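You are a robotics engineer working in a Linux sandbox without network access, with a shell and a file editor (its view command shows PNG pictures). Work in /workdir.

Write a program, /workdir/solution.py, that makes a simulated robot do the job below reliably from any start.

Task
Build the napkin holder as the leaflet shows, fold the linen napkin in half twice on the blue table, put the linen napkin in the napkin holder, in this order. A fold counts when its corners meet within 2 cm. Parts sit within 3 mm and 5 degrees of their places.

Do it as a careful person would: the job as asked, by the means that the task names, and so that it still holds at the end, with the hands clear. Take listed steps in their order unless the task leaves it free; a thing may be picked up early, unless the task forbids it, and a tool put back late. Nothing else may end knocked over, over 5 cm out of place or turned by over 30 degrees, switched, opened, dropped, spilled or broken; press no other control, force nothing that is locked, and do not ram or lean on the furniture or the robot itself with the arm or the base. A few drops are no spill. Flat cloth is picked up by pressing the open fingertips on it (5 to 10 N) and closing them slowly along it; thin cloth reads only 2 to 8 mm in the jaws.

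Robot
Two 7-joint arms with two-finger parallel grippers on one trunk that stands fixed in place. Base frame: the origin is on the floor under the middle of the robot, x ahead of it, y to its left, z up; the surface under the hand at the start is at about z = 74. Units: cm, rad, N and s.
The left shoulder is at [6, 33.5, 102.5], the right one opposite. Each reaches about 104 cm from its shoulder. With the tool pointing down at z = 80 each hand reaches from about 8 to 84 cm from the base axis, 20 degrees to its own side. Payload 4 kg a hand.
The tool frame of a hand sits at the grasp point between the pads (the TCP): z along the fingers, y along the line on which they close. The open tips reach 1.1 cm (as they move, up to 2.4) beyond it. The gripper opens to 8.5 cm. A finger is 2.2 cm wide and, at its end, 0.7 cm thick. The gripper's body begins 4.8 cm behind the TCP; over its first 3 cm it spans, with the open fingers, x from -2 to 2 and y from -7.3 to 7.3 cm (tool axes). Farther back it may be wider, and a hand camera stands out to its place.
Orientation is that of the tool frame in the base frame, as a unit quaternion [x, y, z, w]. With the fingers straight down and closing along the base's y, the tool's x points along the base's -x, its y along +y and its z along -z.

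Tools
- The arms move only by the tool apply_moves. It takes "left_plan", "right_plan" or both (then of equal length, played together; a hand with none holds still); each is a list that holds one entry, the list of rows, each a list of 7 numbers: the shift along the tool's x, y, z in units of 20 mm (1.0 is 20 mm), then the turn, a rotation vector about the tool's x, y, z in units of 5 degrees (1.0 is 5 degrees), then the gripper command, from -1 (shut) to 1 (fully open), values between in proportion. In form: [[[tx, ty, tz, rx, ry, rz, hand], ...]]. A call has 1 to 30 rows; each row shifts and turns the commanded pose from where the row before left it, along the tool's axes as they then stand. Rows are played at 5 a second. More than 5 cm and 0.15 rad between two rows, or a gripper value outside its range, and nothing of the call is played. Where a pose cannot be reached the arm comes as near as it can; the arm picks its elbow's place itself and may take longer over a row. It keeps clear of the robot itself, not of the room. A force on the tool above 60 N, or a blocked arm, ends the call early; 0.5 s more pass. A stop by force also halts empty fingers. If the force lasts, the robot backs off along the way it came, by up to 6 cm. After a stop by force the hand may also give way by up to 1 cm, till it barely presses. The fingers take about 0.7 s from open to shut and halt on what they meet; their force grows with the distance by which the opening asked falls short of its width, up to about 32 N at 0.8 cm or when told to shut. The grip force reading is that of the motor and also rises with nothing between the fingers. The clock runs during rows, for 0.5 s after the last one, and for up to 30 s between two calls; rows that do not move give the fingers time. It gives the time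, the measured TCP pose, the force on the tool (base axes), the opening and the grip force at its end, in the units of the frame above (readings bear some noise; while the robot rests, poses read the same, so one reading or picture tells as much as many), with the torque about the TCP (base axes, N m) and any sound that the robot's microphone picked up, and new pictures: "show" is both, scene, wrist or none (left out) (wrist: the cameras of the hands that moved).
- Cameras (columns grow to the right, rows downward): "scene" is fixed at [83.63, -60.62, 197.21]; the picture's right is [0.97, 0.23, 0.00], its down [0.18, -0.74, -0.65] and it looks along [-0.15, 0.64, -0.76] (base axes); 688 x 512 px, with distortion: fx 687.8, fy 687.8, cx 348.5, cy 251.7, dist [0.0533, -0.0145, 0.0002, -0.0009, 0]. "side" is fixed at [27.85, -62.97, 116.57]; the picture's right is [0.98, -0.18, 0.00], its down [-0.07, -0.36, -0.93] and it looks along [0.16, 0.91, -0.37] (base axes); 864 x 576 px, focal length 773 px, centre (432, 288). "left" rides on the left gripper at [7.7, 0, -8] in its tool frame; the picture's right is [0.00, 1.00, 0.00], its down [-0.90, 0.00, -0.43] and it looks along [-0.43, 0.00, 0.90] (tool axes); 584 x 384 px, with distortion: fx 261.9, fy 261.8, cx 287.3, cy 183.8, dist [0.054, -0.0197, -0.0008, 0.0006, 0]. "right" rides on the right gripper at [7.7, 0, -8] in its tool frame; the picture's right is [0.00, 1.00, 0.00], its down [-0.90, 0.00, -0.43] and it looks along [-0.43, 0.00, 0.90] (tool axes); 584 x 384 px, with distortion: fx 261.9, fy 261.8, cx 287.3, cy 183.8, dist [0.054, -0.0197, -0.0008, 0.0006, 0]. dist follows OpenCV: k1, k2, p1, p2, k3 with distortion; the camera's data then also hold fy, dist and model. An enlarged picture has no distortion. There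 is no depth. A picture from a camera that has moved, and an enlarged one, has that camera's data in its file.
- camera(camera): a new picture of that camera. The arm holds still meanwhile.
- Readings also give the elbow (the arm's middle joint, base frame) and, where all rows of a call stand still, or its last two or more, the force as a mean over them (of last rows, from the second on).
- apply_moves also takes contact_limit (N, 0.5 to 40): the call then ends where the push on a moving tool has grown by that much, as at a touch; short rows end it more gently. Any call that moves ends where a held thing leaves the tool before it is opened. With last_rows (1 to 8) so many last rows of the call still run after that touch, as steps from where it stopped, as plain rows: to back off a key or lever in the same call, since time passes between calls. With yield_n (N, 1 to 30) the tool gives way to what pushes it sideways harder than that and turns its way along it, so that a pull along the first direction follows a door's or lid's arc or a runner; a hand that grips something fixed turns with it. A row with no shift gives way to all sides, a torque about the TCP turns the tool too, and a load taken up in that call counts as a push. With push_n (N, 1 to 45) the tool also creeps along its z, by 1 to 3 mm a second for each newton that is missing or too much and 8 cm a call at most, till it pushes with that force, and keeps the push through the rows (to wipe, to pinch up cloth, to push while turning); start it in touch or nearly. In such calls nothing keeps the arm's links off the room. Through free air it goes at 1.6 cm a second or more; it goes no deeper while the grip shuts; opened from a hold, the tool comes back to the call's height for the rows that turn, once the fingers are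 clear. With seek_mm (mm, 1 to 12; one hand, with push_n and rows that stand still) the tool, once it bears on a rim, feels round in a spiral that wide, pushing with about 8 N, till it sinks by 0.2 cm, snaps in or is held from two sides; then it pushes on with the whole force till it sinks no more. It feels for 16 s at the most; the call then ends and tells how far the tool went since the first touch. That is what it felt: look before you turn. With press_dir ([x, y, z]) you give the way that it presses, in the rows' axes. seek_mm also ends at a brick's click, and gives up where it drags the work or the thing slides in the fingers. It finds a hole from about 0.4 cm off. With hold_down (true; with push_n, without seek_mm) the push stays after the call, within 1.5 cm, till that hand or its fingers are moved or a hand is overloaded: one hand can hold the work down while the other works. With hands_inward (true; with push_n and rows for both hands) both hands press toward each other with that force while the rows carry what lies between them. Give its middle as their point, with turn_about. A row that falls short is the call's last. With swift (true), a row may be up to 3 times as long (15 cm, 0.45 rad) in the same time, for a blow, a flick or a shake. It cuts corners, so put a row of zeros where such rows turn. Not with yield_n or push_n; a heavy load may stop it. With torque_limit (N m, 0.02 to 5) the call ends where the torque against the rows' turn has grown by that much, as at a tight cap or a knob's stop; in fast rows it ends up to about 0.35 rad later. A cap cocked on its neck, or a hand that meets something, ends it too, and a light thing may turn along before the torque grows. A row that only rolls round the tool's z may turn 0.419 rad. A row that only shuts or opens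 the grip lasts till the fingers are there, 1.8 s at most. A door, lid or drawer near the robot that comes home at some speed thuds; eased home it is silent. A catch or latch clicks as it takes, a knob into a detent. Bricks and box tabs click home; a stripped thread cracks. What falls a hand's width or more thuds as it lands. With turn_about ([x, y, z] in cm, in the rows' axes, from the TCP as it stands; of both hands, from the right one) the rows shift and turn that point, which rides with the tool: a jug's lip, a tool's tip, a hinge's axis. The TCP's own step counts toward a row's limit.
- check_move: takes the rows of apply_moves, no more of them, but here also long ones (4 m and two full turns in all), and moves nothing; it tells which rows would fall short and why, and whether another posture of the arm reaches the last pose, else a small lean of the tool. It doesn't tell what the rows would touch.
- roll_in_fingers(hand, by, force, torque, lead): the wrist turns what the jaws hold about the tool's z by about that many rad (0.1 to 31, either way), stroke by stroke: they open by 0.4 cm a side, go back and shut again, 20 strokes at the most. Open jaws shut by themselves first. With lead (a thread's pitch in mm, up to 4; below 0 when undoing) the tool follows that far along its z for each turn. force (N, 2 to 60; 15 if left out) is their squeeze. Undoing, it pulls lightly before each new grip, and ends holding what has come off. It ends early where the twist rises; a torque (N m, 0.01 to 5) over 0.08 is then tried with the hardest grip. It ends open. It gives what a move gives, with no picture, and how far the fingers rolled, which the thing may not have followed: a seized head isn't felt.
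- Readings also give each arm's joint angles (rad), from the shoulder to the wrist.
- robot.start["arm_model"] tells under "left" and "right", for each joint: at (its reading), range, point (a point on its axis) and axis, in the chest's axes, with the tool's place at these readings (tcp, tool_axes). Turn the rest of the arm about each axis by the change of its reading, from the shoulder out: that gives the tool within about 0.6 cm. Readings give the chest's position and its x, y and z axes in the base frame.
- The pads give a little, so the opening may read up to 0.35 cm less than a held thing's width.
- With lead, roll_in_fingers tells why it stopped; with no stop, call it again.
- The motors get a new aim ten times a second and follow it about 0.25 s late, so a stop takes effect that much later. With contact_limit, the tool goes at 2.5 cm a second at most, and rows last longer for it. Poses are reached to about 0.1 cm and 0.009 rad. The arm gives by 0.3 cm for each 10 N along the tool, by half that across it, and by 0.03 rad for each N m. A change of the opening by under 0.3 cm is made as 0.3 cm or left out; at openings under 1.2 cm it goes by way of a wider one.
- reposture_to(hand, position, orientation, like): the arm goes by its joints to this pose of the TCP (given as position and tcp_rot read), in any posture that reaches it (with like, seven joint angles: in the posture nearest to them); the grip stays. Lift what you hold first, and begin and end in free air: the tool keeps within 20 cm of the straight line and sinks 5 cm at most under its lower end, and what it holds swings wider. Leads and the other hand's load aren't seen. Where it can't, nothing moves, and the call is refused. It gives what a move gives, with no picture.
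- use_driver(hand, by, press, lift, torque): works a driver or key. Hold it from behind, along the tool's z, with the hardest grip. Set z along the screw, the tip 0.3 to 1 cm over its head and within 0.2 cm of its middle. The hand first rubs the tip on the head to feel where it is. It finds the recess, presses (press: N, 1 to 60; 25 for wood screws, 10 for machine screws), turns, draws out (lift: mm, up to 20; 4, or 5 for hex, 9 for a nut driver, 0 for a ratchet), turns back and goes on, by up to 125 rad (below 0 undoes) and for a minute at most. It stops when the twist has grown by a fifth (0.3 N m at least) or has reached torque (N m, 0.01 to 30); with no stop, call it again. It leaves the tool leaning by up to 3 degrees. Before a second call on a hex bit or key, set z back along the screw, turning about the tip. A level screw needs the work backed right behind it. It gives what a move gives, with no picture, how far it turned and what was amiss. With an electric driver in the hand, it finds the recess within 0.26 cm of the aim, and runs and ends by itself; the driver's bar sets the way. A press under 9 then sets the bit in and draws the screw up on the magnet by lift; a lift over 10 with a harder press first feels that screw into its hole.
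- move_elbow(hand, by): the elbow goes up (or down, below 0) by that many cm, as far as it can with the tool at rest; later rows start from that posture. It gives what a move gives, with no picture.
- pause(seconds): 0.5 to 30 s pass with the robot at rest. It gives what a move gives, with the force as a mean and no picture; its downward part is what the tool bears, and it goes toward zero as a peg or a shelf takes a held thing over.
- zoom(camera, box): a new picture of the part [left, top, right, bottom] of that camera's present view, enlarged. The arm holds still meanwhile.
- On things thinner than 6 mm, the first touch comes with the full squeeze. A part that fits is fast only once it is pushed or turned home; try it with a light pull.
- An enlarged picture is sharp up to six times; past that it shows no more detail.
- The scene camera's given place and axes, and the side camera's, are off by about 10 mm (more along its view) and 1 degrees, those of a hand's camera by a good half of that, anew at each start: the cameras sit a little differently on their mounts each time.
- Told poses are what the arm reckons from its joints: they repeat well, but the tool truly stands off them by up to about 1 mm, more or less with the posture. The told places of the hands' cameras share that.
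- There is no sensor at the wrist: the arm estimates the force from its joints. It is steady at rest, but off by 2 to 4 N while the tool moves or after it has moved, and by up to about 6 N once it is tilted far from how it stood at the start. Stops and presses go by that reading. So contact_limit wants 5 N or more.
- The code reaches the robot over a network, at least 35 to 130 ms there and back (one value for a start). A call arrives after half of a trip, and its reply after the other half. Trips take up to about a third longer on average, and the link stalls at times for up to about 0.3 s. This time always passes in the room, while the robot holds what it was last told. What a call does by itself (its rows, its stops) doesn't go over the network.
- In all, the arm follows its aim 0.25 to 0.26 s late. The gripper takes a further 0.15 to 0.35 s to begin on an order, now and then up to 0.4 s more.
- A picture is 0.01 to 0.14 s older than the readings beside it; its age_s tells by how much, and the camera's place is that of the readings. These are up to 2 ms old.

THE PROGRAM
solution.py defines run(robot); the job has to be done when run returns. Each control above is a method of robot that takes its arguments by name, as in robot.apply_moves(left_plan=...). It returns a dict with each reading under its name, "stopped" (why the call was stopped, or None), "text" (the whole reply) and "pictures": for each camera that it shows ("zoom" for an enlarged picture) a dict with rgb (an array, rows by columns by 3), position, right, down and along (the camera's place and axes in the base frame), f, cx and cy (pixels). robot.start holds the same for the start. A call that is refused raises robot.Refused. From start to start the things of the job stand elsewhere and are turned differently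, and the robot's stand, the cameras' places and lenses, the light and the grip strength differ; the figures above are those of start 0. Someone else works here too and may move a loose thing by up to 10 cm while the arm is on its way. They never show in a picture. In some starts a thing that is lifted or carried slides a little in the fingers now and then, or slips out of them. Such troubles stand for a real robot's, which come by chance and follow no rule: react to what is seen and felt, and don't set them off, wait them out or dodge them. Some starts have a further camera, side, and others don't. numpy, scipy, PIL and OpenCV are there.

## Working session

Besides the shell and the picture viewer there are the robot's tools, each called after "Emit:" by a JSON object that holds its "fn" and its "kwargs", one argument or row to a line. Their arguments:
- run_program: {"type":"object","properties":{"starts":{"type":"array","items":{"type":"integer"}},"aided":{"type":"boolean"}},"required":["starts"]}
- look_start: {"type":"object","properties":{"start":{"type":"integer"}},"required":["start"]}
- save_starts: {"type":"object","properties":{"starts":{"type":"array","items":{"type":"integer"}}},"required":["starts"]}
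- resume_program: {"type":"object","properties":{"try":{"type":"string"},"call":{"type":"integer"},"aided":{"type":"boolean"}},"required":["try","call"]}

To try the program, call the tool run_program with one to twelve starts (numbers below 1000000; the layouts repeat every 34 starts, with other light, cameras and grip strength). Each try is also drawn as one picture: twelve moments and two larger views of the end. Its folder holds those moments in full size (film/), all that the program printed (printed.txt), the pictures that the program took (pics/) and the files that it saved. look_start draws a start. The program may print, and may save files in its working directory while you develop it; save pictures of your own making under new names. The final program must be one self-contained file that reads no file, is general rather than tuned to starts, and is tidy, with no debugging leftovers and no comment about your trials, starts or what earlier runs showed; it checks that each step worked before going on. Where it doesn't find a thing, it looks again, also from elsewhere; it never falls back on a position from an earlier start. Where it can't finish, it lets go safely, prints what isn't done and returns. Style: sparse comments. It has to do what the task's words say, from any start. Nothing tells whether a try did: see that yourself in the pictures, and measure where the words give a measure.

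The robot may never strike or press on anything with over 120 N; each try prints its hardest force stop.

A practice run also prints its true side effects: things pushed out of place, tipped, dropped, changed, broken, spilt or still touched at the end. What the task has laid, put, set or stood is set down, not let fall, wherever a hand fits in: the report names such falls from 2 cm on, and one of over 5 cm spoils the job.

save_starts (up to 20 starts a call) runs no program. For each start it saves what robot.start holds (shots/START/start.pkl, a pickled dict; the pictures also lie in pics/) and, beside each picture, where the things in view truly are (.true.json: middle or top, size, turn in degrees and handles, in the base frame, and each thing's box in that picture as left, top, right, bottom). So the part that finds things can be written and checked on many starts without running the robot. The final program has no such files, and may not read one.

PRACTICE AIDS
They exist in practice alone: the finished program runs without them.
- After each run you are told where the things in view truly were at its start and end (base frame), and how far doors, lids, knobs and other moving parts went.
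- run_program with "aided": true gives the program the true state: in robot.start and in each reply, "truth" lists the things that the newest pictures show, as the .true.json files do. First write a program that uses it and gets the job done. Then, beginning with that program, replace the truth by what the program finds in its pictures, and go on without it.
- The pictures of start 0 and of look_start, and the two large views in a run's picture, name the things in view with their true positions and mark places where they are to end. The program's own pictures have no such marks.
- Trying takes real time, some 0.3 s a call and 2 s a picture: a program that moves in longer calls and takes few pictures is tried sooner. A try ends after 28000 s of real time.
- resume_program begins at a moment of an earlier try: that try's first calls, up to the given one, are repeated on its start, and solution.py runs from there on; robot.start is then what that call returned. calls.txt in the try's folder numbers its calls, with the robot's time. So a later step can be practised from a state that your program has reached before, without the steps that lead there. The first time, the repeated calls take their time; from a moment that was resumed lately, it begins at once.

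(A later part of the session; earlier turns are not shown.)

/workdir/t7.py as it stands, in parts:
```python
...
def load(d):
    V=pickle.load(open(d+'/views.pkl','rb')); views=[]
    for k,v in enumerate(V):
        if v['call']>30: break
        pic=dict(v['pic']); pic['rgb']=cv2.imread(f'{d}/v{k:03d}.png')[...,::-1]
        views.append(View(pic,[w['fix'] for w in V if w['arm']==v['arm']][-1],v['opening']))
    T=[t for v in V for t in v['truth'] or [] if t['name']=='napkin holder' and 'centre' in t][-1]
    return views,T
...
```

```bash
cd /workdir; cat src/fold.py
```

```text
class Mishap(Exception):
    """A step with the napkin did not work; the work goes on from a fresh look."""


class Folder:
    """Spreads the napkin, folds it twice and lays it in the holder, with both hands."""

    def __init__(self, rig, room, base, parts):
        self.rig, self.left, self.right = rig, rig.left, rig.right
        self.hands = (rig.left, rig.right)
        self.room, self.base, self.solids = room, base, [base] + parts
        self.near, self.span, self.misses = room.near, SIDE - 2.6, 0
        self.holds = {}
        self.grid = grid = Grid((self.near - 2, -22), (self.near + 56, 104), 0.15)
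        self.table = (room.grid.value(room.top, grid.xy) > 0.5) & ~grid.fill(base.footprint(), 0.5)
        self.lane = self.find_lane()
        self.outside = max(self.near - 7, 21)
        self.track = max(self.lane + 1, min(self.lane + 6, 30))
        self.where = np.array([self.near + 19, 76.0])
        self.parked = at(base.centre[:2] - (5, 5), 100), down(-2.2)

    def clearance(self, pose, width=0.0, leaflet=True):
        points = hand_points(*pose, width, dense=True)
        return min([self.room.leaflet_gap(points).min()] * leaflet + [s.gap(points).min() for s in self.solids])

    def find_lane(self):
        """The least y of the napkin's right hem that the leaning right hand allows."""
        for y in np.arange(self.base.footprint()[:, 1].max() + 3, 44, 0.5):
            poses = [self.drawn(y + 1)[self.right], self.hold((self.near + 3, y + 2), 0, 1.6, 0.3)[self.right],
                     pinch_pose(self.right, np.array([self.near + 20, y + 1, TABLE]), -QUARTER, 3.8, 0.3)]
            if min(self.clearance(pose, 3.8, False) for pose in poses) > 0.9:
                break
        return float(y)

    def hold(self, start, angle, height, back=0.0, splay=(0.0, 0.3)):
        """Both hands on a line from the right fingertips at start; back swings the tips against the way of laying."""
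        u = heading(angle)
        return {self.left: tip_pose(self.left, at(start + u * self.span, TABLE + height), angle - math.pi, perp(u) * back - u * splay[0]),
                self.right: tip_pose(self.right, at(start, TABLE + height), angle - math.pi, perp(u) * back + u * splay[1])}

    def drawn(self, y):
        """Both hands far out and low over the table, at the end of a draw."""
        start = np.array([self.near + 33.3, y])
        return {**self.hold(start, QUARTER, 2.2, -0.2), self.right: tip_pose(self.right, at(start, TABLE + 2.2), self.right.bearing(start) - math.pi + 0.15)}

    def across(self, y, path, back=0.0):
        """Stations for both hands, side by side, from pairs of the distance from the near edge and the height."""
        return [self.hold(np.array([max(self.near + d, self.outside), y]), QUARTER, height, back) for d, height in path]

    def carry(self, stations, step=3.0):
        arms = list(stations[0])
        stopped = self.rig.move({arm: [s[arm] for s in stations] for arm in arms}, step)
        if stopped or min(arm.opening for arm in arms) < 0.05 or max(dist(arm.p, stations[-1][arm][0]) for arm in arms) > 3:
            raise Mishap("the napkin was not carried as planned")

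    def take_up_line(self, slack=0.0):
        """Notes the distance between the pinches; gives the line that they lie on."""
        start, end = tip_of(self.right)[:2], tip_of(self.left)[:2]
        self.span = dist(start, end) - slack
        return start, angle_of(end - start)

    def see(self, height=42, spread=8.0, park=True):
        """The outline of the napkin, looked for around where it should be."""
        left, right, grid = self.left, self.right, self.grid
        lowest, seen = np.ones(grid.xy.shape[:2], np.float32), np.zeros(grid.xy.shape[:2], bool)
        spots = [self.where + Y * s for s in sorted({-spread, spread}, key=lambda s: abs(self.where[1] + s - left.p[1]))]
        spares = [np.array([self.near + 20, y]) for y in (self.lane + 10, self.lane + 35, 88)]
        left.width = 8.5
        for k in range(7):
            goals = {left: [raised(left, 86), overhead(left, spots.pop(0), height)]}
            if park and k == 0:
                goals[right] = [raised(right, 88), self.parked]
            self.rig.move(goals)
            view = left.look()
            layer, ok = grid.seen(view, yellow(view), TABLE + 0.15)
            lowest, seen = np.where(ok, np.minimum(lowest, layer), lowest), seen | ok
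            if spots:
                continue
            mask = largest(grid.grown(grid.grown((lowest > 0) & seen & self.table, -0.6), 0.6))
            mask = grid.grown(mask, 0.6) & (lowest > 0) & seen & self.table
            beyond = grid.grown(mask, 0.6) & self.table & ~seen
            if mask.sum() * grid.cell ** 2 < 60:
                if not spares:
                    break
                spots = [spares.pop(0)]
            elif beyond.sum() > 20 and k < 5 and park:
                spots = [np.median(grid.xy[beyond], 0)]
            else:
                outline = Outline(grid, mask, seen & self.table)
                self.where = outline.centre
                dbg('seen', self, outline)
                return outline
        raise Trouble("the napkin was not found on the table")

    def gather(self, poses, width, drift):
        """Presses the open fingertips on the cloth and closes them slowly; the hands drift meanwhile."""
        rig, n = self.rig, math.ceil(width / 0.9)
        rig.move({a: [(p + UP * 0.6, R), (p + UP * 0.3, R)] for a, (p, R) in poses.items()}, step=0.7)
        rig.play({a: [(a.p, a.R, width)] * 5 for a in poses}, push_n=8)
        shares = np.clip(np.arange(n + 4) / n, 0, 1)
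        widths = width * (1 - shares)
        # The tips reach farther as they close, so the hand backs off in step.
        backs = [0.8 * (tip_reach(w) - tip_reach(width)) for w in widths]
        rig.play({a: [(a.p + drift * t - a.R[:, 2] * b, a.R, w) for t, b, w in zip(shares, backs, widths[1:])] for a in poses}, push_n=8)

    def pinch(self, poses, width, drift=np.zeros(3)):
        rig = self.rig
        for arm in poses:
            arm.width = width
        rig.move({a: [raised(a, 86), within(a, at(p, 86.5), R), (p + UP * 2.5, R)] for a, (p, R) in poses.items()})
        if max(dist(a.p, p + UP * 2.5) for a, (p, R) in poses.items()) > 0.8:
            raise Mishap("the hands did not reach the napkin")
        self.gather(poses, width, drift)
        dbg('pinched', self, poses)
        if min(a.opening for a in poses) < 0.05:
            raise Mishap("a pinch came up empty")

    def test_grip(self, arms):
        self.carry([{a: within(a, a.p + UP * 3, a.R) for a in arms}], 1.5)

    def let_go(self, arms, width=4.0):
        self.rig.play({a: [(a.p, a.R, w) for w in (width / 2, width, width, width)] for a in arms})
        self.rig.move({a: [(a.p - a.R[:, 2] * 6, None), within(a, a.p - a.R[:, 2] * 8 + UP * 8 - at(X, 0) * 6, a.R)] for a in arms}, step=3)

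    def lowest_corner(self, plumb):
        """The lowest point of the hanging napkin, from two places of the right hand's camera."""
        right, lines = self.right, []
        way = heading(right.bearing(plumb))
        right.width = 8.5
        for side in (5, -5):
            right.go(at(plumb - way * 15 + perp(way) * side, 96), down(angle_of(way) - math.pi, way * 1.15))
            self.rig.call("pause", seconds=1.0)
            view = right.look()
            cloth = np.argwhere(cv2.morphologyEx(((yellow(view) > 0) & (view.free > 0)).astype(np.uint8), cv2.MORPH_OPEN, np.ones((3, 3))))
            ground = view.ground(cloth[:, ::-1], TABLE)
            over_table = self.grid.value(self.grid.grown(self.table, -2.0) & (self.grid.xy[..., 0] < self.room.foot[0] - 3), ground) > 0.5
            mask = np.zeros(view.free.shape, bool)
            mask[tuple(cloth[over_table].T)] = True
            if mask.sum() < 300:
                return None
            rays = view.rays(np.argwhere(largest(mask))[:, ::-1])
            rays /= np.linalg.norm(rays, axis=1, keepdims=True)
            lines.append((view.pos, unit(rays[np.argsort(rays[:, 2] / (rays[:, :2] @ way))[:8]].mean(0))))
        across = [np.eye(3) - np.outer(d, d) for _, d in lines]
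        tip = np.linalg.solve(sum(across), sum(m @ p for m, (p, _) in zip(across, lines)))
        dbg('lowest', self, tip, np.linalg.norm(across[0] @ (tip - lines[0][0])))
        return tip if np.linalg.norm(across[0] @ (tip - lines[0][0])) < 1.2 and dist(tip[:2], plumb) < 13 else None

    def inset(self):
        """How far inside a hem to pinch: both fingertips on the cloth, and deeper after a miss."""
        return 2.2 + 0.6 * (self.misses % 3)

    def hang(self, outline, plumb):
        """Lifts the napkin by a hem near a corner."""
        left = self.left
        options = []
        for score, k in outline.corners() or [(0, int(np.argmax(outline.seen)))]:
            for sense in (1, -1):
                run = outline.straight(k, sense)[0]
                j = (k + sense * int(np.clip(run - 1.5, 6.5, 8.5) / Outline.STEP)) % len(outline.points)
                spot = at(outline.points[j] + outline.inward(j) * self.inset(), TABLE)
                for yaw in angle_of(outline.inward(j)) + np.array([QUARTER, -QUARTER]):
                    pose = pinch_pose(left, spot, yaw, 3.4)
                    if outline.seen[j] and self.clearance(pose, 3.4) > 0.8 and left.stretch(*pose) < 0:
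                        options.append((score + 0.3 * min(run, 11) + 0.5 * min(left.wrist_room(*pose), 2), yaw, pose))
        if not options:
            raise Trouble("the napkin lies out of reach")
        _, yaw, pose = sorted(options, key=lambda o: -o[0])[2 * self.misses % len(options)]
        self.pinch({left: pose}, 3.4)
        self.test_grip([left])
        self.carry([{left: tip_pose(left, at(tip_of(left), 88), yaw)}, {left: tip_pose(left, at((tip_of(left)[:2] + plumb) / 2, 112), -QUARTER)},
                    {left: tip_pose(left, at(plumb, 122), -QUARTER)}], 3.5)

    def catch_corner(self, plumb):
        """Takes the lowest corner of the hanging napkin with the right hand."""
        left, right = self.left, self.right
        for z in (133, 125, 117, 130, 121, 109):
            self.carry([{left: tip_pose(left, at(plumb, z), -QUARTER)}])
            tip = self.lowest_corner(plumb)
            if tip is None:
                continue
            if tip[2] < 86:
                self.carry([{left: tip_pose(left, tip_of(left) + UP * (86 - tip[2]), -QUARTER)}], 1.5)
                tip = at(tip, 86)
            way = heading(right.bearing(tip))
            R = down(angle_of(way) - math.pi, way * 1.35)
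            p = tip + UP * 2.0 - R[:, 2] * 0.4
            right.via([(p - R[:, 2] * 7, R), (p, R)], step=2)
            right.grip(0, rows=4)
            right.grip(0)
            dbg('got', self)
            if right.opening > 0.05:
                self.span = 0.97 * dist(tip_of(left), tip + UP * 2.0)
                return
            right.go(p - R[:, 2] * 8, width=8.5)
        raise Mishap("the napkin's lowest corner was not caught")

    def tauten(self, reach=SIDE - 2.5):
        """Moves the left hand outward until the hem between the hands pulls."""
        if self.span < reach - 1.5:
            pulled = self.left.go(self.left.p + at(Y, 0) * (reach - self.span), step=0.4, contact_limit=7)
            self.take_up_line(1.2 if pulled else 0)
            dbg('taut', self, bool(pulled), round(self.span, 1), self.left.force)

    def draw(self, y):
        """Draws the hanging napkin over the table's near edge, so that it lies out behind the hands."""
        self.carry(self.across(y, ((5, 39), (-7, 38), (-7, 19), (5, 11))), 3.4)
        self.carry(self.across(y, ((23, 9),)) + [self.drawn(y)], 2.4)
        self.where = np.array([self.near + 19, y + SIDE / 2 - 1])

    def corner_pinch(self, arm, corner, along, inward):
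        return pinch_pose(arm, at(corner + along * 1.3 + inward * self.inset(), TABLE), angle_of(inward) - QUARTER, 3.4)

    def shake_out(self, outline):
        """Gets two neighbouring corners of a crumpled napkin into the hands, and draws it out."""
        left, right = self.left, self.right
        plumb = np.array([self.near + 12, 53.0])
        self.hang(outline, plumb)
        self.catch_corner(plumb)
        self.draw(self.track + 2)
        self.let_go([left], 3.5)
        self.where = np.array([self.near + 12, self.track + 24])
        outline, held = self.see(40, 0, park=False), tip_of(right)[:2]
        # The first corner along the outline has no cloth lying on its hem.
        first, poses = np.argmin(np.linalg.norm(outline.points - held, axis=1)), []
        for k in sorted((k for _, k in outline.corners()), key=lambda k: (first - k) % len(outline.points)):
            corner, along = outline.points[k], outline.straight(k, 1)[1]
            p, R = self.corner_pinch(left, corner, along, perp(along))
            if 23 < dist(corner, held) < 38 and corner[0] < held[0] - 9 and corner[1] > held[1] + 6:
                poses += [(p, R)] * bool(min(apart((p + UP * z, R), (right.p, right.R)) for z in (0, 10)) > 3)
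        ends = self.near_ends(outline)
        if not poses or ends and dist(*outline.points[ends]) > 30 and outline.points[ends, 0].max() < held[0] - 9:
            return self.let_go([right])
        self.pinch({left: poses[0]}, 3.4)
        self.test_grip([left])
        start, angle = self.take_up_line()
        self.carry([{arm: within(arm, at(arm.p, 88), arm.R) for arm in self.hands},
                    self.hold(np.array([self.near + 19, self.track]), (angle + QUARTER) / 2, 26)] + self.across(self.track, ((10, 36),)))
        self.tauten()
        self.draw(self.track)
        self.let_go(self.hands)

    def near_ends(self, outline):
        """The two near corners of the outline, if both hands can take them."""
        ends = [outline.farthest(-X - 0.8 * Y), outline.farthest(-X + 0.8 * Y)]
        right, left = outline.points[ends]
        if 15 < dist(right, left) < 44 and left[1] - right[1] > 12:
            poses = self.end_pinches(outline, ends)
            dbg('ends', self, right, left, outline.seen[ends], [(round(self.clearance(pose, 3.4), 1), round(-pose[1][2, 2], 2)) for pose in poses.values()])
            if apart(*poses.values()) > 1 and all(self.clearance(pose, 3.4) > 0.3 and -pose[1][2, 2] > 0.6 for pose in poses.values()):
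                return ends
        return None

    def end_pinches(self, outline, ends):
        u, poses = unit(np.diff(outline.points[ends], axis=0)[0]), {}
        for arm, k in zip((self.right, self.left), ends):
            inward = unit(unit(outline.along(k, 3) - outline.points[k]) + unit(outline.along(k, -3) - outline.points[k]) + outline.inward(k))
            spot = outline.points[k] + inward * 1.8 - perp(u) * (self.inset() - 1.2)
            poses[arm] = pinch_pose(arm, at(spot, TABLE), QUARTER + np.clip(angle_of(u) - QUARTER, -0.5, 0.5) - math.pi, 3.4)
        return poses

    def draw_again(self, outline, ends):
        self.pinch(self.end_pinches(outline, ends), 3.4)
        self.test_grip(self.hands)
        start, angle = self.take_up_line()
        self.carry([self.hold(start + X * 2, angle, 12)] + self.across(self.track, ((10, 34),)))
        self.tauten()
        self.draw(self.track)
        self.let_go(self.hands)

    def middles(self, outline, ends):
        """The middles of the side hems, if all lies flat but for the far hem, which a draw leaves turned over."""
        hems = [outline.along(k, sense * np.arange(0, 22, Outline.STEP)) for k, sense in zip(ends, (1, -1))]
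        right, left = [hem[np.argmin(np.abs(np.linalg.norm(hem - hem[0], axis=1) - SIDE / 2 + 0.1))] for hem in hems]
        straight = min(outline.straight(k, sense, 0.7)[0] for k, sense in zip(ends, (1, -1)))
        skew = dist(hems[0][0], left) - dist(hems[1][0], right)
        widths = np.array([dist(right, left), dist(*outline.points[ends])])
        dbg('middles', self, round(straight, 1), round(skew, 2), widths, round(outline.area / SIDE ** 2, 3), right, left)
        if straight > 25 and abs(skew) < 1.6 and np.abs(widths - SIDE + 0.2).max() < 0.8 and abs(angle_of(left - right) - QUARTER) < 0.25:
            return right, left
        return None

    def release(self, ahead, steps):
        """Opens the fingers while they move on, so that the tuft falls forward."""
        self.rig.play({a: [(*within(a, a.p + at(ahead * d, 0), a.R), w) for d, w in steps] for a in self.hands})
        self.rig.move({a: [within(a, a.p + at(ahead * 0.8, z), a.R) for z in (3, 12)] for a in self.hands}, step=2)

    def fold_once(self, right, left):
        u = unit(left - right)
        yaw = angle_of(u) - math.pi
        self.pinch({self.right: pinch_pose(self.right, at(right + u * 1.0, TABLE), yaw, 3.8, 0.15),
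                    self.left: pinch_pose(self.left, at(left - u * 1.1, TABLE), yaw, 3.8)}, 3.8)
        self.test_grip(self.hands)
        start, angle = self.take_up_line(-0.1)
        depth = min(self.room.leaflet_gap(at((self.near, self.lane + dy), TABLE)) for dy in (0, 18)) / 0.81
        end = np.array([self.near + 2 + np.clip((depth - SIDE) / 2, 1, 2.5), self.lane + 4])
        run, splay = min(27, math.sqrt(100 ** 2 - (end[0] - 6) ** 2) - 33.5 - end[1]), (-0.2, 0.3)
        self.carry([self.hold(start, angle, 8), self.hold(start, angle, 20)])
        # The table's edge combs the far hem open.
        self.carry(self.across(self.track, ((-7, 20), (-7, 10), (2, 8), (18, 8)), 0.3))
        dbg('combed', self)
        self.carry(self.across(self.track, ((19, 22),)) + [self.hold(end + [5, 10], 0.8, 23, 0.1), self.hold(end + Y * run, 0, 22, 0.3, splay)], 2.8)
        dbg('hung', self)
        # A shallow touchdown keeps the hems from turning under.
        self.carry([self.hold(end + Y * d, 0, h, 0.3, splay) for d, h in ((run, 21), (run - 0.5, 17.4), (13, 13.6), (7, 7), (0, 1.6))], 2)
        self.release(-Y, ((0, 0.5), (0, 1.0), (0.2, 1.4), (0.5, 1.8), (0.8, 2), (1, 2)))
        self.where = end + (self.span / 2, 7)

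    def slide(self, spot, n):
        """Slides the folded napkin under the left fingertips, until this spot of it is next to the table's edge."""
        left, shift = self.left, X * (self.near + 2 - spot[0])
        p, R = pinch_pose(left, at(spot, TABLE), angle_of(n) - math.pi, 8.5)
        left.width = 8.5
        left.via([raised(left, 86), (at(p, 86), R), (p + UP * 3.5, R)])
        left.go(p + UP * 0.6, step=0.9)
        left.push(9, rows=5)
        shares = np.r_[0, 0, 0, np.linspace(0, 1, 4 + int(abs(shift[0]) / 1.2)), 1]
        self.rig.play({left: [(left.p + at(shift, 0) * t, left.R, 8.5) for t in shares]}, push_n=9)
        left.go(left.p + UP * 4)
        self.where = self.where + shift

    def take_end(self, outline, length, overhang, depth):
        """Takes the folded napkin's near end by its faces, in both hands; gives its near and its far left corner."""
        middle, n, extent, _ = outline.frame(X)
        end = middle - n * length / 2
        for _ in range(3):
            self.slide(end + n * (overhang + 2), n)
            outline = self.see(36, 0)
            stations = [np.array([self.near + d, outline.centre[1]]) for d in (2.5, length - overhang - 3)]
            a, b = (outline.hem(station, Y, 1.5) - Y * 0.2 for station in stations)
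            n = unit(b - a) if length > 30 else outline.frame(X)[1]
            far = outline.hem(b - perp(n) * 3.5, n, 2.5) + perp(n) * 3.5 - n * (extent - length) / 2
            corner = np.array([far[0] - n[0] * length, a[1] - n[1] * (2.5 + overhang)])
            width = a[1] - outline.hem(stations[0], -Y, 1.5)[1] - 0.1
            end = corner - perp(n) * width / 2
            dbg('corner', self, corner, far, round(width, 2), round(self.near - corner[0], 2))
            if self.near - max(corner[0], end[0]) > overhang - 0.6:
                break
        deep = self.near - BESIDE_EDGE - corner[0]
        if not overhang - 1 < deep + BESIDE_EDGE < overhang + 2:
            raise Mishap("the napkin does not hang over the edge as planned")
        # The open side droops, so the left fingers get less of it.
        self.holds = {self.left: (deep - 0.9, depth), self.right: (deep - n[1] * width, width - depth)}
        self.scoop(corner[1] - depth, corner[1] - width + depth)
        dbg('took', self)
        if min(arm.opening for arm in self.hands) < 0.1:
            raise Mishap("a hand missed the napkin's end")
        return corner, far

    def scoop(self, left_y, right_y):
        """Brings a finger of each hand up under the overhang, and shuts the hands with all layers flat between the pads."""
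        hands = {self.left: (left_y, 1, -math.pi, 1.2, 7.5), self.right: (right_y, -1, 0, 0.95, 6.5)}

        def pose(arm, back, height, lean, width):
            y, side, yaw, flat, _ = hands[arm]
            return jaw_pose(np.array([self.near - BESIDE_EDGE, y + side * back, TABLE + height]), down(yaw, -Y * side * min(lean, flat)), width)

        def move(stations, *pace, **kw):
            return self.rig.move({a: [pose(a, *station, a.width) for station in stations] for a in hands}, *pace, **kw)
        for arm in hands:
            arm.width = hands[arm][-1]
        move([(5.5, 14, 0.9), (5.5, 1, 0.9)])
        if move([(5.5, -5.2, 0.9), (0, -5.2, 0.9), (0, -3.5, 0.9)], 1.0, contact_limit=12):
            raise Mishap("the hands did not get under the napkin's end")
        move([(0, -1, 0.9), (0, 1.2, 1.2)], 0.8, 0.08)
        shares = np.clip(1 - np.arange(13) / 9, 0, 1)
        self.rig.play({a: [(*pose(a, 0, 1.2, 1.2, a.width * now), a.width * then) for now, then in zip(shares, shares[1:])] for a in hands})

    def turned(self, corner, yaw, share, leans, offset):
        """Both hands with the held end's left corner at this point, that share of the way through turning it over."""
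        left, right, n, roll = self.left, self.right, heading(yaw), math.pi * share
        tips = {a: corner + at(n * math.cos(roll), -math.sin(roll)) * deep - at(perp(n) * side, 0) for a, (deep, side) in self.holds.items()}
        stop = left.plane(*tip_pose(left, tips[left], yaw, -perp(n) * leans[0])) - 0.35
        return {left: tip_pose(left, tips[left], min(yaw - math.pi + roll, stop), -perp(n) * leans[0]),
                right: tip_pose(right, tips[right] + np.array(offset) * share, yaw - roll, perp(n) * leans[1], n)}

    def drop_flaps(self, arms):
        """Opens the hands, and takes the outer fingers away so that the held hems fall flat."""
        self.rig.play({a: [(a.p, a.R, 1.3)] * 2 for a in arms})
        self.rig.play({a: [(*jaw_pose(tip_of(a), a.R, w, -1), 3.2) for w in (0, 0.6, 1.3, 1.9, 1.9, 1.9)] for a in arms})

    def fold_twice(self, outline):
        left, right = self.hands
        corner, far = self.take_end(outline, SIDE, 4.1, 2.1)
        n = unit(far - corner)
        path = ((0.14, 6.5, 0.25), (0.4, 12, 0.5), (0.62, 11.5, 0.7), (0.82, 7.5, 0.87), (0.95, 3.2, 0.97), (1, 1.1, 1))
        self.carry([self.turned(at(corner + (far - n * 0.3 - corner) * t, TABLE + h), angle_of(n), share, (1.2 - 0.25 * t, 0.95 - 0.75 * t), (0, 0.5, 0.5))
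                    for t, h, share in path], 2.0)
        dbg('took', self)
        # The left hand keeps the corners in place while the right one lets go.
        self.drop_flaps([right])
        right.via([within(right, right.p - right.R[:, 2] * 5, right.R), within(right, right.p + UP * 12 - at(n + perp(n), 0) * 5, right.R)], step=1.5)
        dbg('took', self)
        self.rig.play({left: [(*jaw_pose(tip_of(left), left.R, w), behind) for w, behind in ((0.6, 0.3), (1.2, 0.6), (1.8, 1.3), (2, 2), (2, 2), (2, 2))]})
        left.via([(left.p + at(perp(n) * 3.5, 0.1), None), within(left, left.p + at(perp(n) * 5, 9), left.R)], step=1.2)
        self.where = far - (n + perp(n)) * SIDE / 4

    def lay_in(self, outline):
        """Takes the folded napkin by its last fold and trails it over the holder's side onto the base."""
        length = outline.frame(X)[2] - 0.6
        corner, _ = self.take_end(outline, length, 5.8, 2.7)
        yaw = wrap(self.base.yaw, QUARTER)
        n = heading(yaw)
        side = self.base.centre[:2] + perp(n) * SIDE / 4
        self.carry([self.turned(at(corner + X * d, TABLE + h), 0, share, (1.1, 0.9), (0, 0.7, 0)) for d, h, share in ((3, 9, 0.25), (9, 26, 0.5))], 2.5)
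        dbg('took', self)
        path = ((-17.5, 26, 0.5, 0.9), (-17.5, 19.5, 0.5, 0.9), (-11, 17.5, 0.55, 0.9), (-4, 12.5, 0.75, 0.8), (2.5, 8, 0.9, 0.55), (length / 2 + 0.5, 3.4, 1, 0.35))
        self.carry([self.turned(at(side + n * d, TABLE + h), yaw, share, (lean, lean), (0, 0.7, 0)) for d, h, share, lean in path], 2.5)
        dbg('took', self)
        self.drop_flaps(self.hands)
        self.rig.move({a: [within(a, a.p + UP * z, a.R) for z in (5, 12)] for a in self.hands}, 1.5)

    def put_down(self):
        """Lays whatever the hands hold on the table, and lets go."""
        rig, arms = self.rig, [a for a in self.hands if 0.05 < a.opening < 1.4]
        if any(tip_of(a)[2] > TABLE + 5 or tip_of(a)[0] < self.near for a in arms):
            if len(arms) == 1:
                idle = self.right if arms == [self.left] else self.left
                idle.go(*within(idle, idle.p - idle.R[:, 2] * 3 + UP * 4, idle.R), width=4)
                idle.via([raised(idle, 90), self.parked if idle is self.right else tip_pose(idle, (self.near + 14, 82, 100), -QUARTER)])
            self.span = min(dist(tip_of(self.left), tip_of(self.right)), 44)
            rig.move({a: [within(a, a.p + at(X, 1) * max(self.near + 8 - a.p[0], 0), a.R)] for a in arms}, 3)
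            for d, height in ((12, 48 if len(arms) == 1 else 38), (15, 22), (22, 3)):
                start = at((self.near + d, self.track + (8 if arms == [self.right] else 22)), TABLE + height)
                poses = self.across(self.track, ((d, height),))[0] if len(arms) == 2 else {arms[0]: tip_pose(arms[0], start, -2.0)}
                rig.move({a: [poses[a]] for a in arms}, 3)
            self.where = np.array([self.near + 16, self.track + 16])
        elif arms:
            rig.move({a: [(a.p + UP * min(0, TABLE + 1.8 - tip_of(a)[2]), None)] for a in arms}, 1.5)
        self.let_go([a for a in self.hands if a in arms or tip_of(a)[2] < TABLE + 12] or [self.left])

    def fold_and_stow(self, middles):
        dbg('flat', self)
        self.fold_once(*middles)
        outline = self.see(40, 0)
        _, _, length, width = outline.frame(X)
        if abs(length - SIDE - 0.6) > 1.5 or abs(width - SIDE / 2 - 0.3) > 1.5:
            raise Mishap("the first fold is not even")
        self.fold_twice(outline)
        outline = self.see(36, 0)
        _, _, length, width = outline.frame(X)
        if max(length, width) > SIDE / 2 + 2.5:
            raise Mishap("the second fold is not even")
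        self.lay_in(outline)

    def work(self):
        areas = []
        while dbg('go_on', self):
            try:
                outline = self.see()
                area = outline.area / SIDE ** 2
                ends = self.near_ends(outline) if area > 0.42 else None
                middles = ends and area > 0.87 and self.middles(outline, ends)
                if middles:
                    areas = []
                    return self.fold_and_stow(middles)
                stuck = areas and area < areas[-1] + 0.03 and (area < 0.87 or len(areas) > 3)
                dbg('round', self, int(bool(ends and not stuck)))
                if ends and not stuck:
                    self.draw_again(outline, ends)
                    areas.append(area)
                else:
                    self.shake_out(outline)
                    areas = []
                self.misses = 0
            except Mishap as mishap:
                print("Starting over:", mishap)
                dbg('mishap', self, mishap)
                self.misses += 1
                self.put_down()
        raise Trouble("the napkin could not be folded")
```

```bash
cd /workdir; ls runs | tail -30 | tr '\n' ' '; echo; ls runs/047_start9 | tr '\n' ' '; echo; cut -c1-170 runs/047_start9/log.txt | tail -30; cat t12.py; cat drops.py; cat mont.py
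```

```text
046_start28 046_start3 046_start33 046_start61 047_start0 047_start15 047_start16 047_start19 047_start20 047_start23 047_start25 047_start28 047_start3 047_start61 047_start8 047_start9 048_start0 049_start16 050_start0 051_start0 052_start0 053_start0 053_start27 053_start8 054_start0 054_start27 055_start0 056_start0 057_start0 058_start0 
calls.txt film film.png log.txt pics printed.txt solution.py v000.png v001.png v002.png v003.png v004.png v005.png v006.png v007.png v008.png v009.png v010.png v011.png v012.png v013.png v014.png v015.png v016.png v017.png v018.png v019.png v020.png v021.png v022.png v023.png v024.png v025.png v026.png v027.png v028.png v029.png v030.png v031.png v032.png v033.png v034.png v035.png v036.png v037.png v038.png v039.png v040.png v041.png v042.png views.pkl 
[190s c125 v33] base 0.84 err [-0.01 -0.07  0.  ] 0 tilt 0/0.0
[191s c127 v33] hover [-0.03 -0.03  3.19] lean 0.00 L p=[39.95  1.08 83.51] F=[ 0.6  1.2 -0.7] w=1.99 gf=33.8
[194s c128 v33] seek [0.05 0.06 1.16] L p=[40.03  1.17 81.48] F=[-0.2  0.5  1.1] w=1.99 gf=33.5
   STOP stopped in row 4 (left hand): it sank and bears again, or is held from two sides; the commanded pose is now the measured one
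   SEEK t: 198.1 left_position: [40.09, 1.28, 80.47] left_tcp_rot: [0.999, 0.04, -0.001, 0.001] left_ft_force: [0.6, 0.4, 1.4] left_mean force: [-0.16, 1.54, 6.84] left_w
[198s c129 v33] seek [0.1  0.17 0.15] L p=[40.09  1.28 80.47] F=[0.6 0.4 1.4] w=1.99 gf=34.2
[205s c134 v33] press -0.00 L p=[40.17  1.18 81.84] F=[-2.9  3.8 20.1] w=0.0 gf=23.8
[209s c137 v34] part 0.87 err [0.05 0.03 0.  ] -1 tilt 0/0.0
[214s c141 v34] lifted L p=[55.89 39.49 87.24] F=[ 0.4 -0.1 -0.3] w=1.99 gf=34.1
[216s c143 v35] base 0.86 err [-0.1   0.02  0.  ] 0 tilt 0/0.0
[220s c147 v35] hover [ 0.02 -0.    3.17] lean 0.00 L p=[38.18 25.65 83.43] F=[ 1.1  0.  -0.1] w=1.99 gf=33.8
[222s c148 v35] seek [ 0.04 -0.04 -0.04] L p=[38.16 25.6  80.22] F=[2.5 0.1 2.6] w=1.99 gf=33.8
[229s c153 v35] press -0.05 L p=[38.27 25.58 81.79] F=[-2.5  1.8 18.3] w=0.0 gf=24.5
[234s c156 v36] part 0.89 err [-0.09  0.11  0.  ] -2 tilt 0/0.0
[239s c160 v36] lifted L p=[53.29 65.9  87.24] F=[ 0.  -1.  -0.1] w=1.99 gf=34.2
[243s c162 v37] base 0.96 err [0.1  0.09 0.  ] 0 tilt 0/0.0
[245s c164 v37] hover [-0.06 -0.    3.16] lean 0.01 L p=[64.47  3.13 83.45] F=[ 0.7  0.3 -0.6] w=1.99 gf=33.8
[248s c165 v37] seek [-0.03 -0.01  0.08] L p=[64.49  3.08 80.37] F=[-1.2  0.6  3.4] w=1.99 gf=34.0
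[255s c170 v37] press 0.02 L p=[64.57  3.09 81.86] F=[-3.9  3.5 18.6] w=0.0 gf=24.4
[256s c171 v37] failed 
[273s c181 v42] parts 
Traceback (most recent call last):
  File "solution.py", line 1552, in run
    b=Builder(rig); b.build(); b.make_room()
                    ~~~~~~~^^
  File "solution.py", line 848, in build
    raise Trouble("the holder is not complete")
<run_path>.Trouble: the holder is not complete

DONE Fri Dec 25 17:49:59 2026
exec(open('mock.py').read())
import glob
for d in sorted(glob.glob('/workdir/runs/04[07]_start*')):
    try: V=pickle.load(open(d+'/views.pkl','rb'))
    except Exception: continue
    fix={v['arm']:v['fix'] for v in V}
    k=[i for i,v in enumerate(V) if np.any(v['fix'])][0]
    views=[]
    for i,v in enumerate(V[:k]):
        pic=dict(v['pic']); pic['rgb']=cv2.imread(f'{d}/v{i:03d}.png')[...,::-1]
        views.append(View(pic,fix[v['arm']],v['opening']))
    grid=Grid((14, -22), (96, 112), 0.3)
    L=[grid.seen(v,v.thing,TABLE) for v in views]
    votes=sum((m<-0.5)&ok for m,ok in L); n=sum(ok*1 for m,ok in L)
    blue=(votes>0)&(2*votes>=n)
    blue=largest(grid.grown(grid.grown(blue,-0.7),0.7))
    first=grid.xy[np.argmax(blue,0),0,0][blue.any(0)]
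    near=np.percentile(first,30)
    print(d[-12:],np.percentile(first,[10,20,30,50]).round(2), first[abs(first-near)<0.5].mean().round(2), round(Room(views).near,2))
import pickle,re,sys
for d in sys.argv[1:]:
    L=open(f'runs/{d}/log.txt').read().split('\n'); i=[k for k,l in enumerate(L) if 'left the tool' in l][0]
    v=[int(re.search(r' v(\d+)\]',l)[1]) for l in L[i:] if ' parts ' in l][0]
    V=pickle.load(open(f'runs/{d}/views.pkl','rb')); T={}
    for w in V[v-4:v+1]:
        for t in w['truth'] or []:
            if 'centre' in t and 'size' in t: T[tuple(t['centre'])]=t
    print(d,'v',v)
    for t in T.values():
        if t['name']=='napkin holder' or t['tilt']>1 or t['foot_top_z'][0]>74.1 and abs(t['foot_top_z'][0]-74.9)>0.05 and abs(t['foot_top_z'][0]-74.6)>0.05: print('   ',t['name'],t['centre'],t['yaw'],t['tilt'],t['foot_top_z'])
import sys,cv2,numpy as np
def mont(files,cols,out,w=None,labels=None):
    ims=[]
    for i,f in enumerate(files):
        im=cv2.imread(f) if isinstance(f,str) else f.copy()
        if im is None: im=np.zeros((100,100,3),np.uint8)
        if w: im=cv2.resize(im,(w,int(im.shape[0]*w/im.shape[1])),interpolation=cv2.INTER_AREA if w<im.shape[1] else cv2.INTER_CUBIC)
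        l=labels[i] if labels else (f[-28:] if isinstance(f,str) else str(i))
        cv2.putText(im,l,(4,14),cv2.FONT_HERSHEY_SIMPLEX,0.45,(0,0,0),3);cv2.putText(im,l,(4,14),cv2.FONT_HERSHEY_SIMPLEX,0.45,(255,255,255),1)
        ims.append(im)
    H=max(i.shape[0] for i in ims);W=max(i.shape[1] for i in ims)
    rows=(len(ims)+cols-1)//cols
    M=np.zeros((rows*H,cols*W,3),np.uint8)
    for k,im in enumerate(ims):
        M[k//cols*H:k//cols*H+im.shape[0],k%cols*W:k%cols*W+im.shape[1]]=im
    cv2.imwrite(out,M)
if __name__=='__main__':
    mont(sys.argv[4:],int(sys.argv[2]),sys.argv[1],int(sys.argv[3]) or None)
```

```bash
cd /workdir; grep -l 'left the tool' runs/*/log.txt | tr '\n' ' '; echo; for d in 047_start9 040_start7 046_start13 015_start31 047_start61; do python3 drops.py $d 2>&1 | tail -4; done; python3 mont.py v/m.png 3 0 runs/047_start9/v037.png runs/047_start9/v038.png runs/047_start9/v039.png runs/047_start9/v008.png runs/047_start9/v012.png runs/047_start9/v013.png; python3 -c "
import pickle
V=pickle.load(open('runs/047_start9/views.pkl','rb'))
print([(i,v['arm'][0],v['p'].round(0).tolist()) for i,v in enumerate(V[:16])])"
```

```text
runs/014_start23/log.txt runs/014_start27/log.txt runs/015_start31/log.txt runs/015_start33/log.txt runs/015_start40/log.txt runs/016_start8/log.txt runs/029_start0/log.txt runs/039_start27/log.txt runs/039_start8/log.txt runs/039_start9/log.txt runs/040_start16/log.txt runs/040_start23/log.txt runs/040_start33/log.txt runs/040_start61/log.txt runs/040_start7/log.txt runs/041_start0/log.txt runs/042_start0/log.txt runs/044_start0/log.txt runs/045_start19/log.txt runs/045_start23/log.txt runs/045_start33/log.txt runs/045_start61/log.txt runs/046_start0/log.txt runs/046_start13/log.txt runs/046_start15/log.txt runs/046_start16/log.txt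 runs/046_start20/log.txt runs/046_start23/log.txt runs/046_start25/log.txt runs/046_start28/log.txt runs/046_start33/log.txt runs/047_start15/log.txt runs/047_start16/log.txt runs/047_start19/log.txt runs/047_start20/log.txt runs/047_start25/log.txt runs/047_start28/log.txt runs/047_start61/log.txt runs/047_start9/log.txt runs/052_start0/log.txt 
047_start9 v 21
    napkin holder [51.3, 14.3, 74.9] -86.0 0 [74.0, 75.8]
040_start7 v 23
    napkin holder [54.8, 13.5, 74.9] 81.0 0 [74.0, 75.8]
    side slat [56.8, 9.3, 77.6] -15.0 0 [75.8, 79.4]
046_start13 v 26
    napkin holder [53.9, 18.4, 74.9] 4.0 0 [74.0, 75.8]
    side slat [61.9, 16.9, 77.6] -86.0 0 [75.8, 79.4]
    side slat [66.1, 19.0, 77.1] 94.0 2 [74.9, 79.4]
015_start31 v 20
    napkin holder [47.4, 19.9, 74.9] -88.0 0 [74.0, 75.8]
    side slat [48.0, 4.6, 75.5] 2.0 127 [73.9, 77.1]
047_start61 v 29
    napkin holder [43.6, 13.1, 74.9] -118.0 0 [74.0, 75.8]
    corner post [34.3, 53.1, 75.0] -41.0 90 [74.0, 76.0]
[(0, 'r', [45.0, 7.0, 105.0]), (1, 'r', [51.0, 19.0, 96.0]), (2, 'r', [46.0, 8.0, 101.0]), (3, 'r', [56.0, 10.0, 95.0]), (4, 'r', [50.0, 22.0, 99.0]), (5, 'l', [44.0, 38.0, 102.0]), (6, 'l', [42.0, 58.0, 102.0]), (7, 'l', [48.0, 72.0, 102.0]), (8, 'l', [56.0, 45.0, 104.0]), (9, 'l', [50.0, 26.0, 102.0]), (10, 'l', [45.0, 14.0, 96.0]), (11, 'l', [49.0, 22.0, 101.0]), (12, 'l', [57.0, 10.0, 95.0]), (13, 'l', [44.0, 10.0, 99.0]), (14, 'l', [62.0, 34.0, 85.0]), (15, 'l', [57.0, 7.0, 86.0])]
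```

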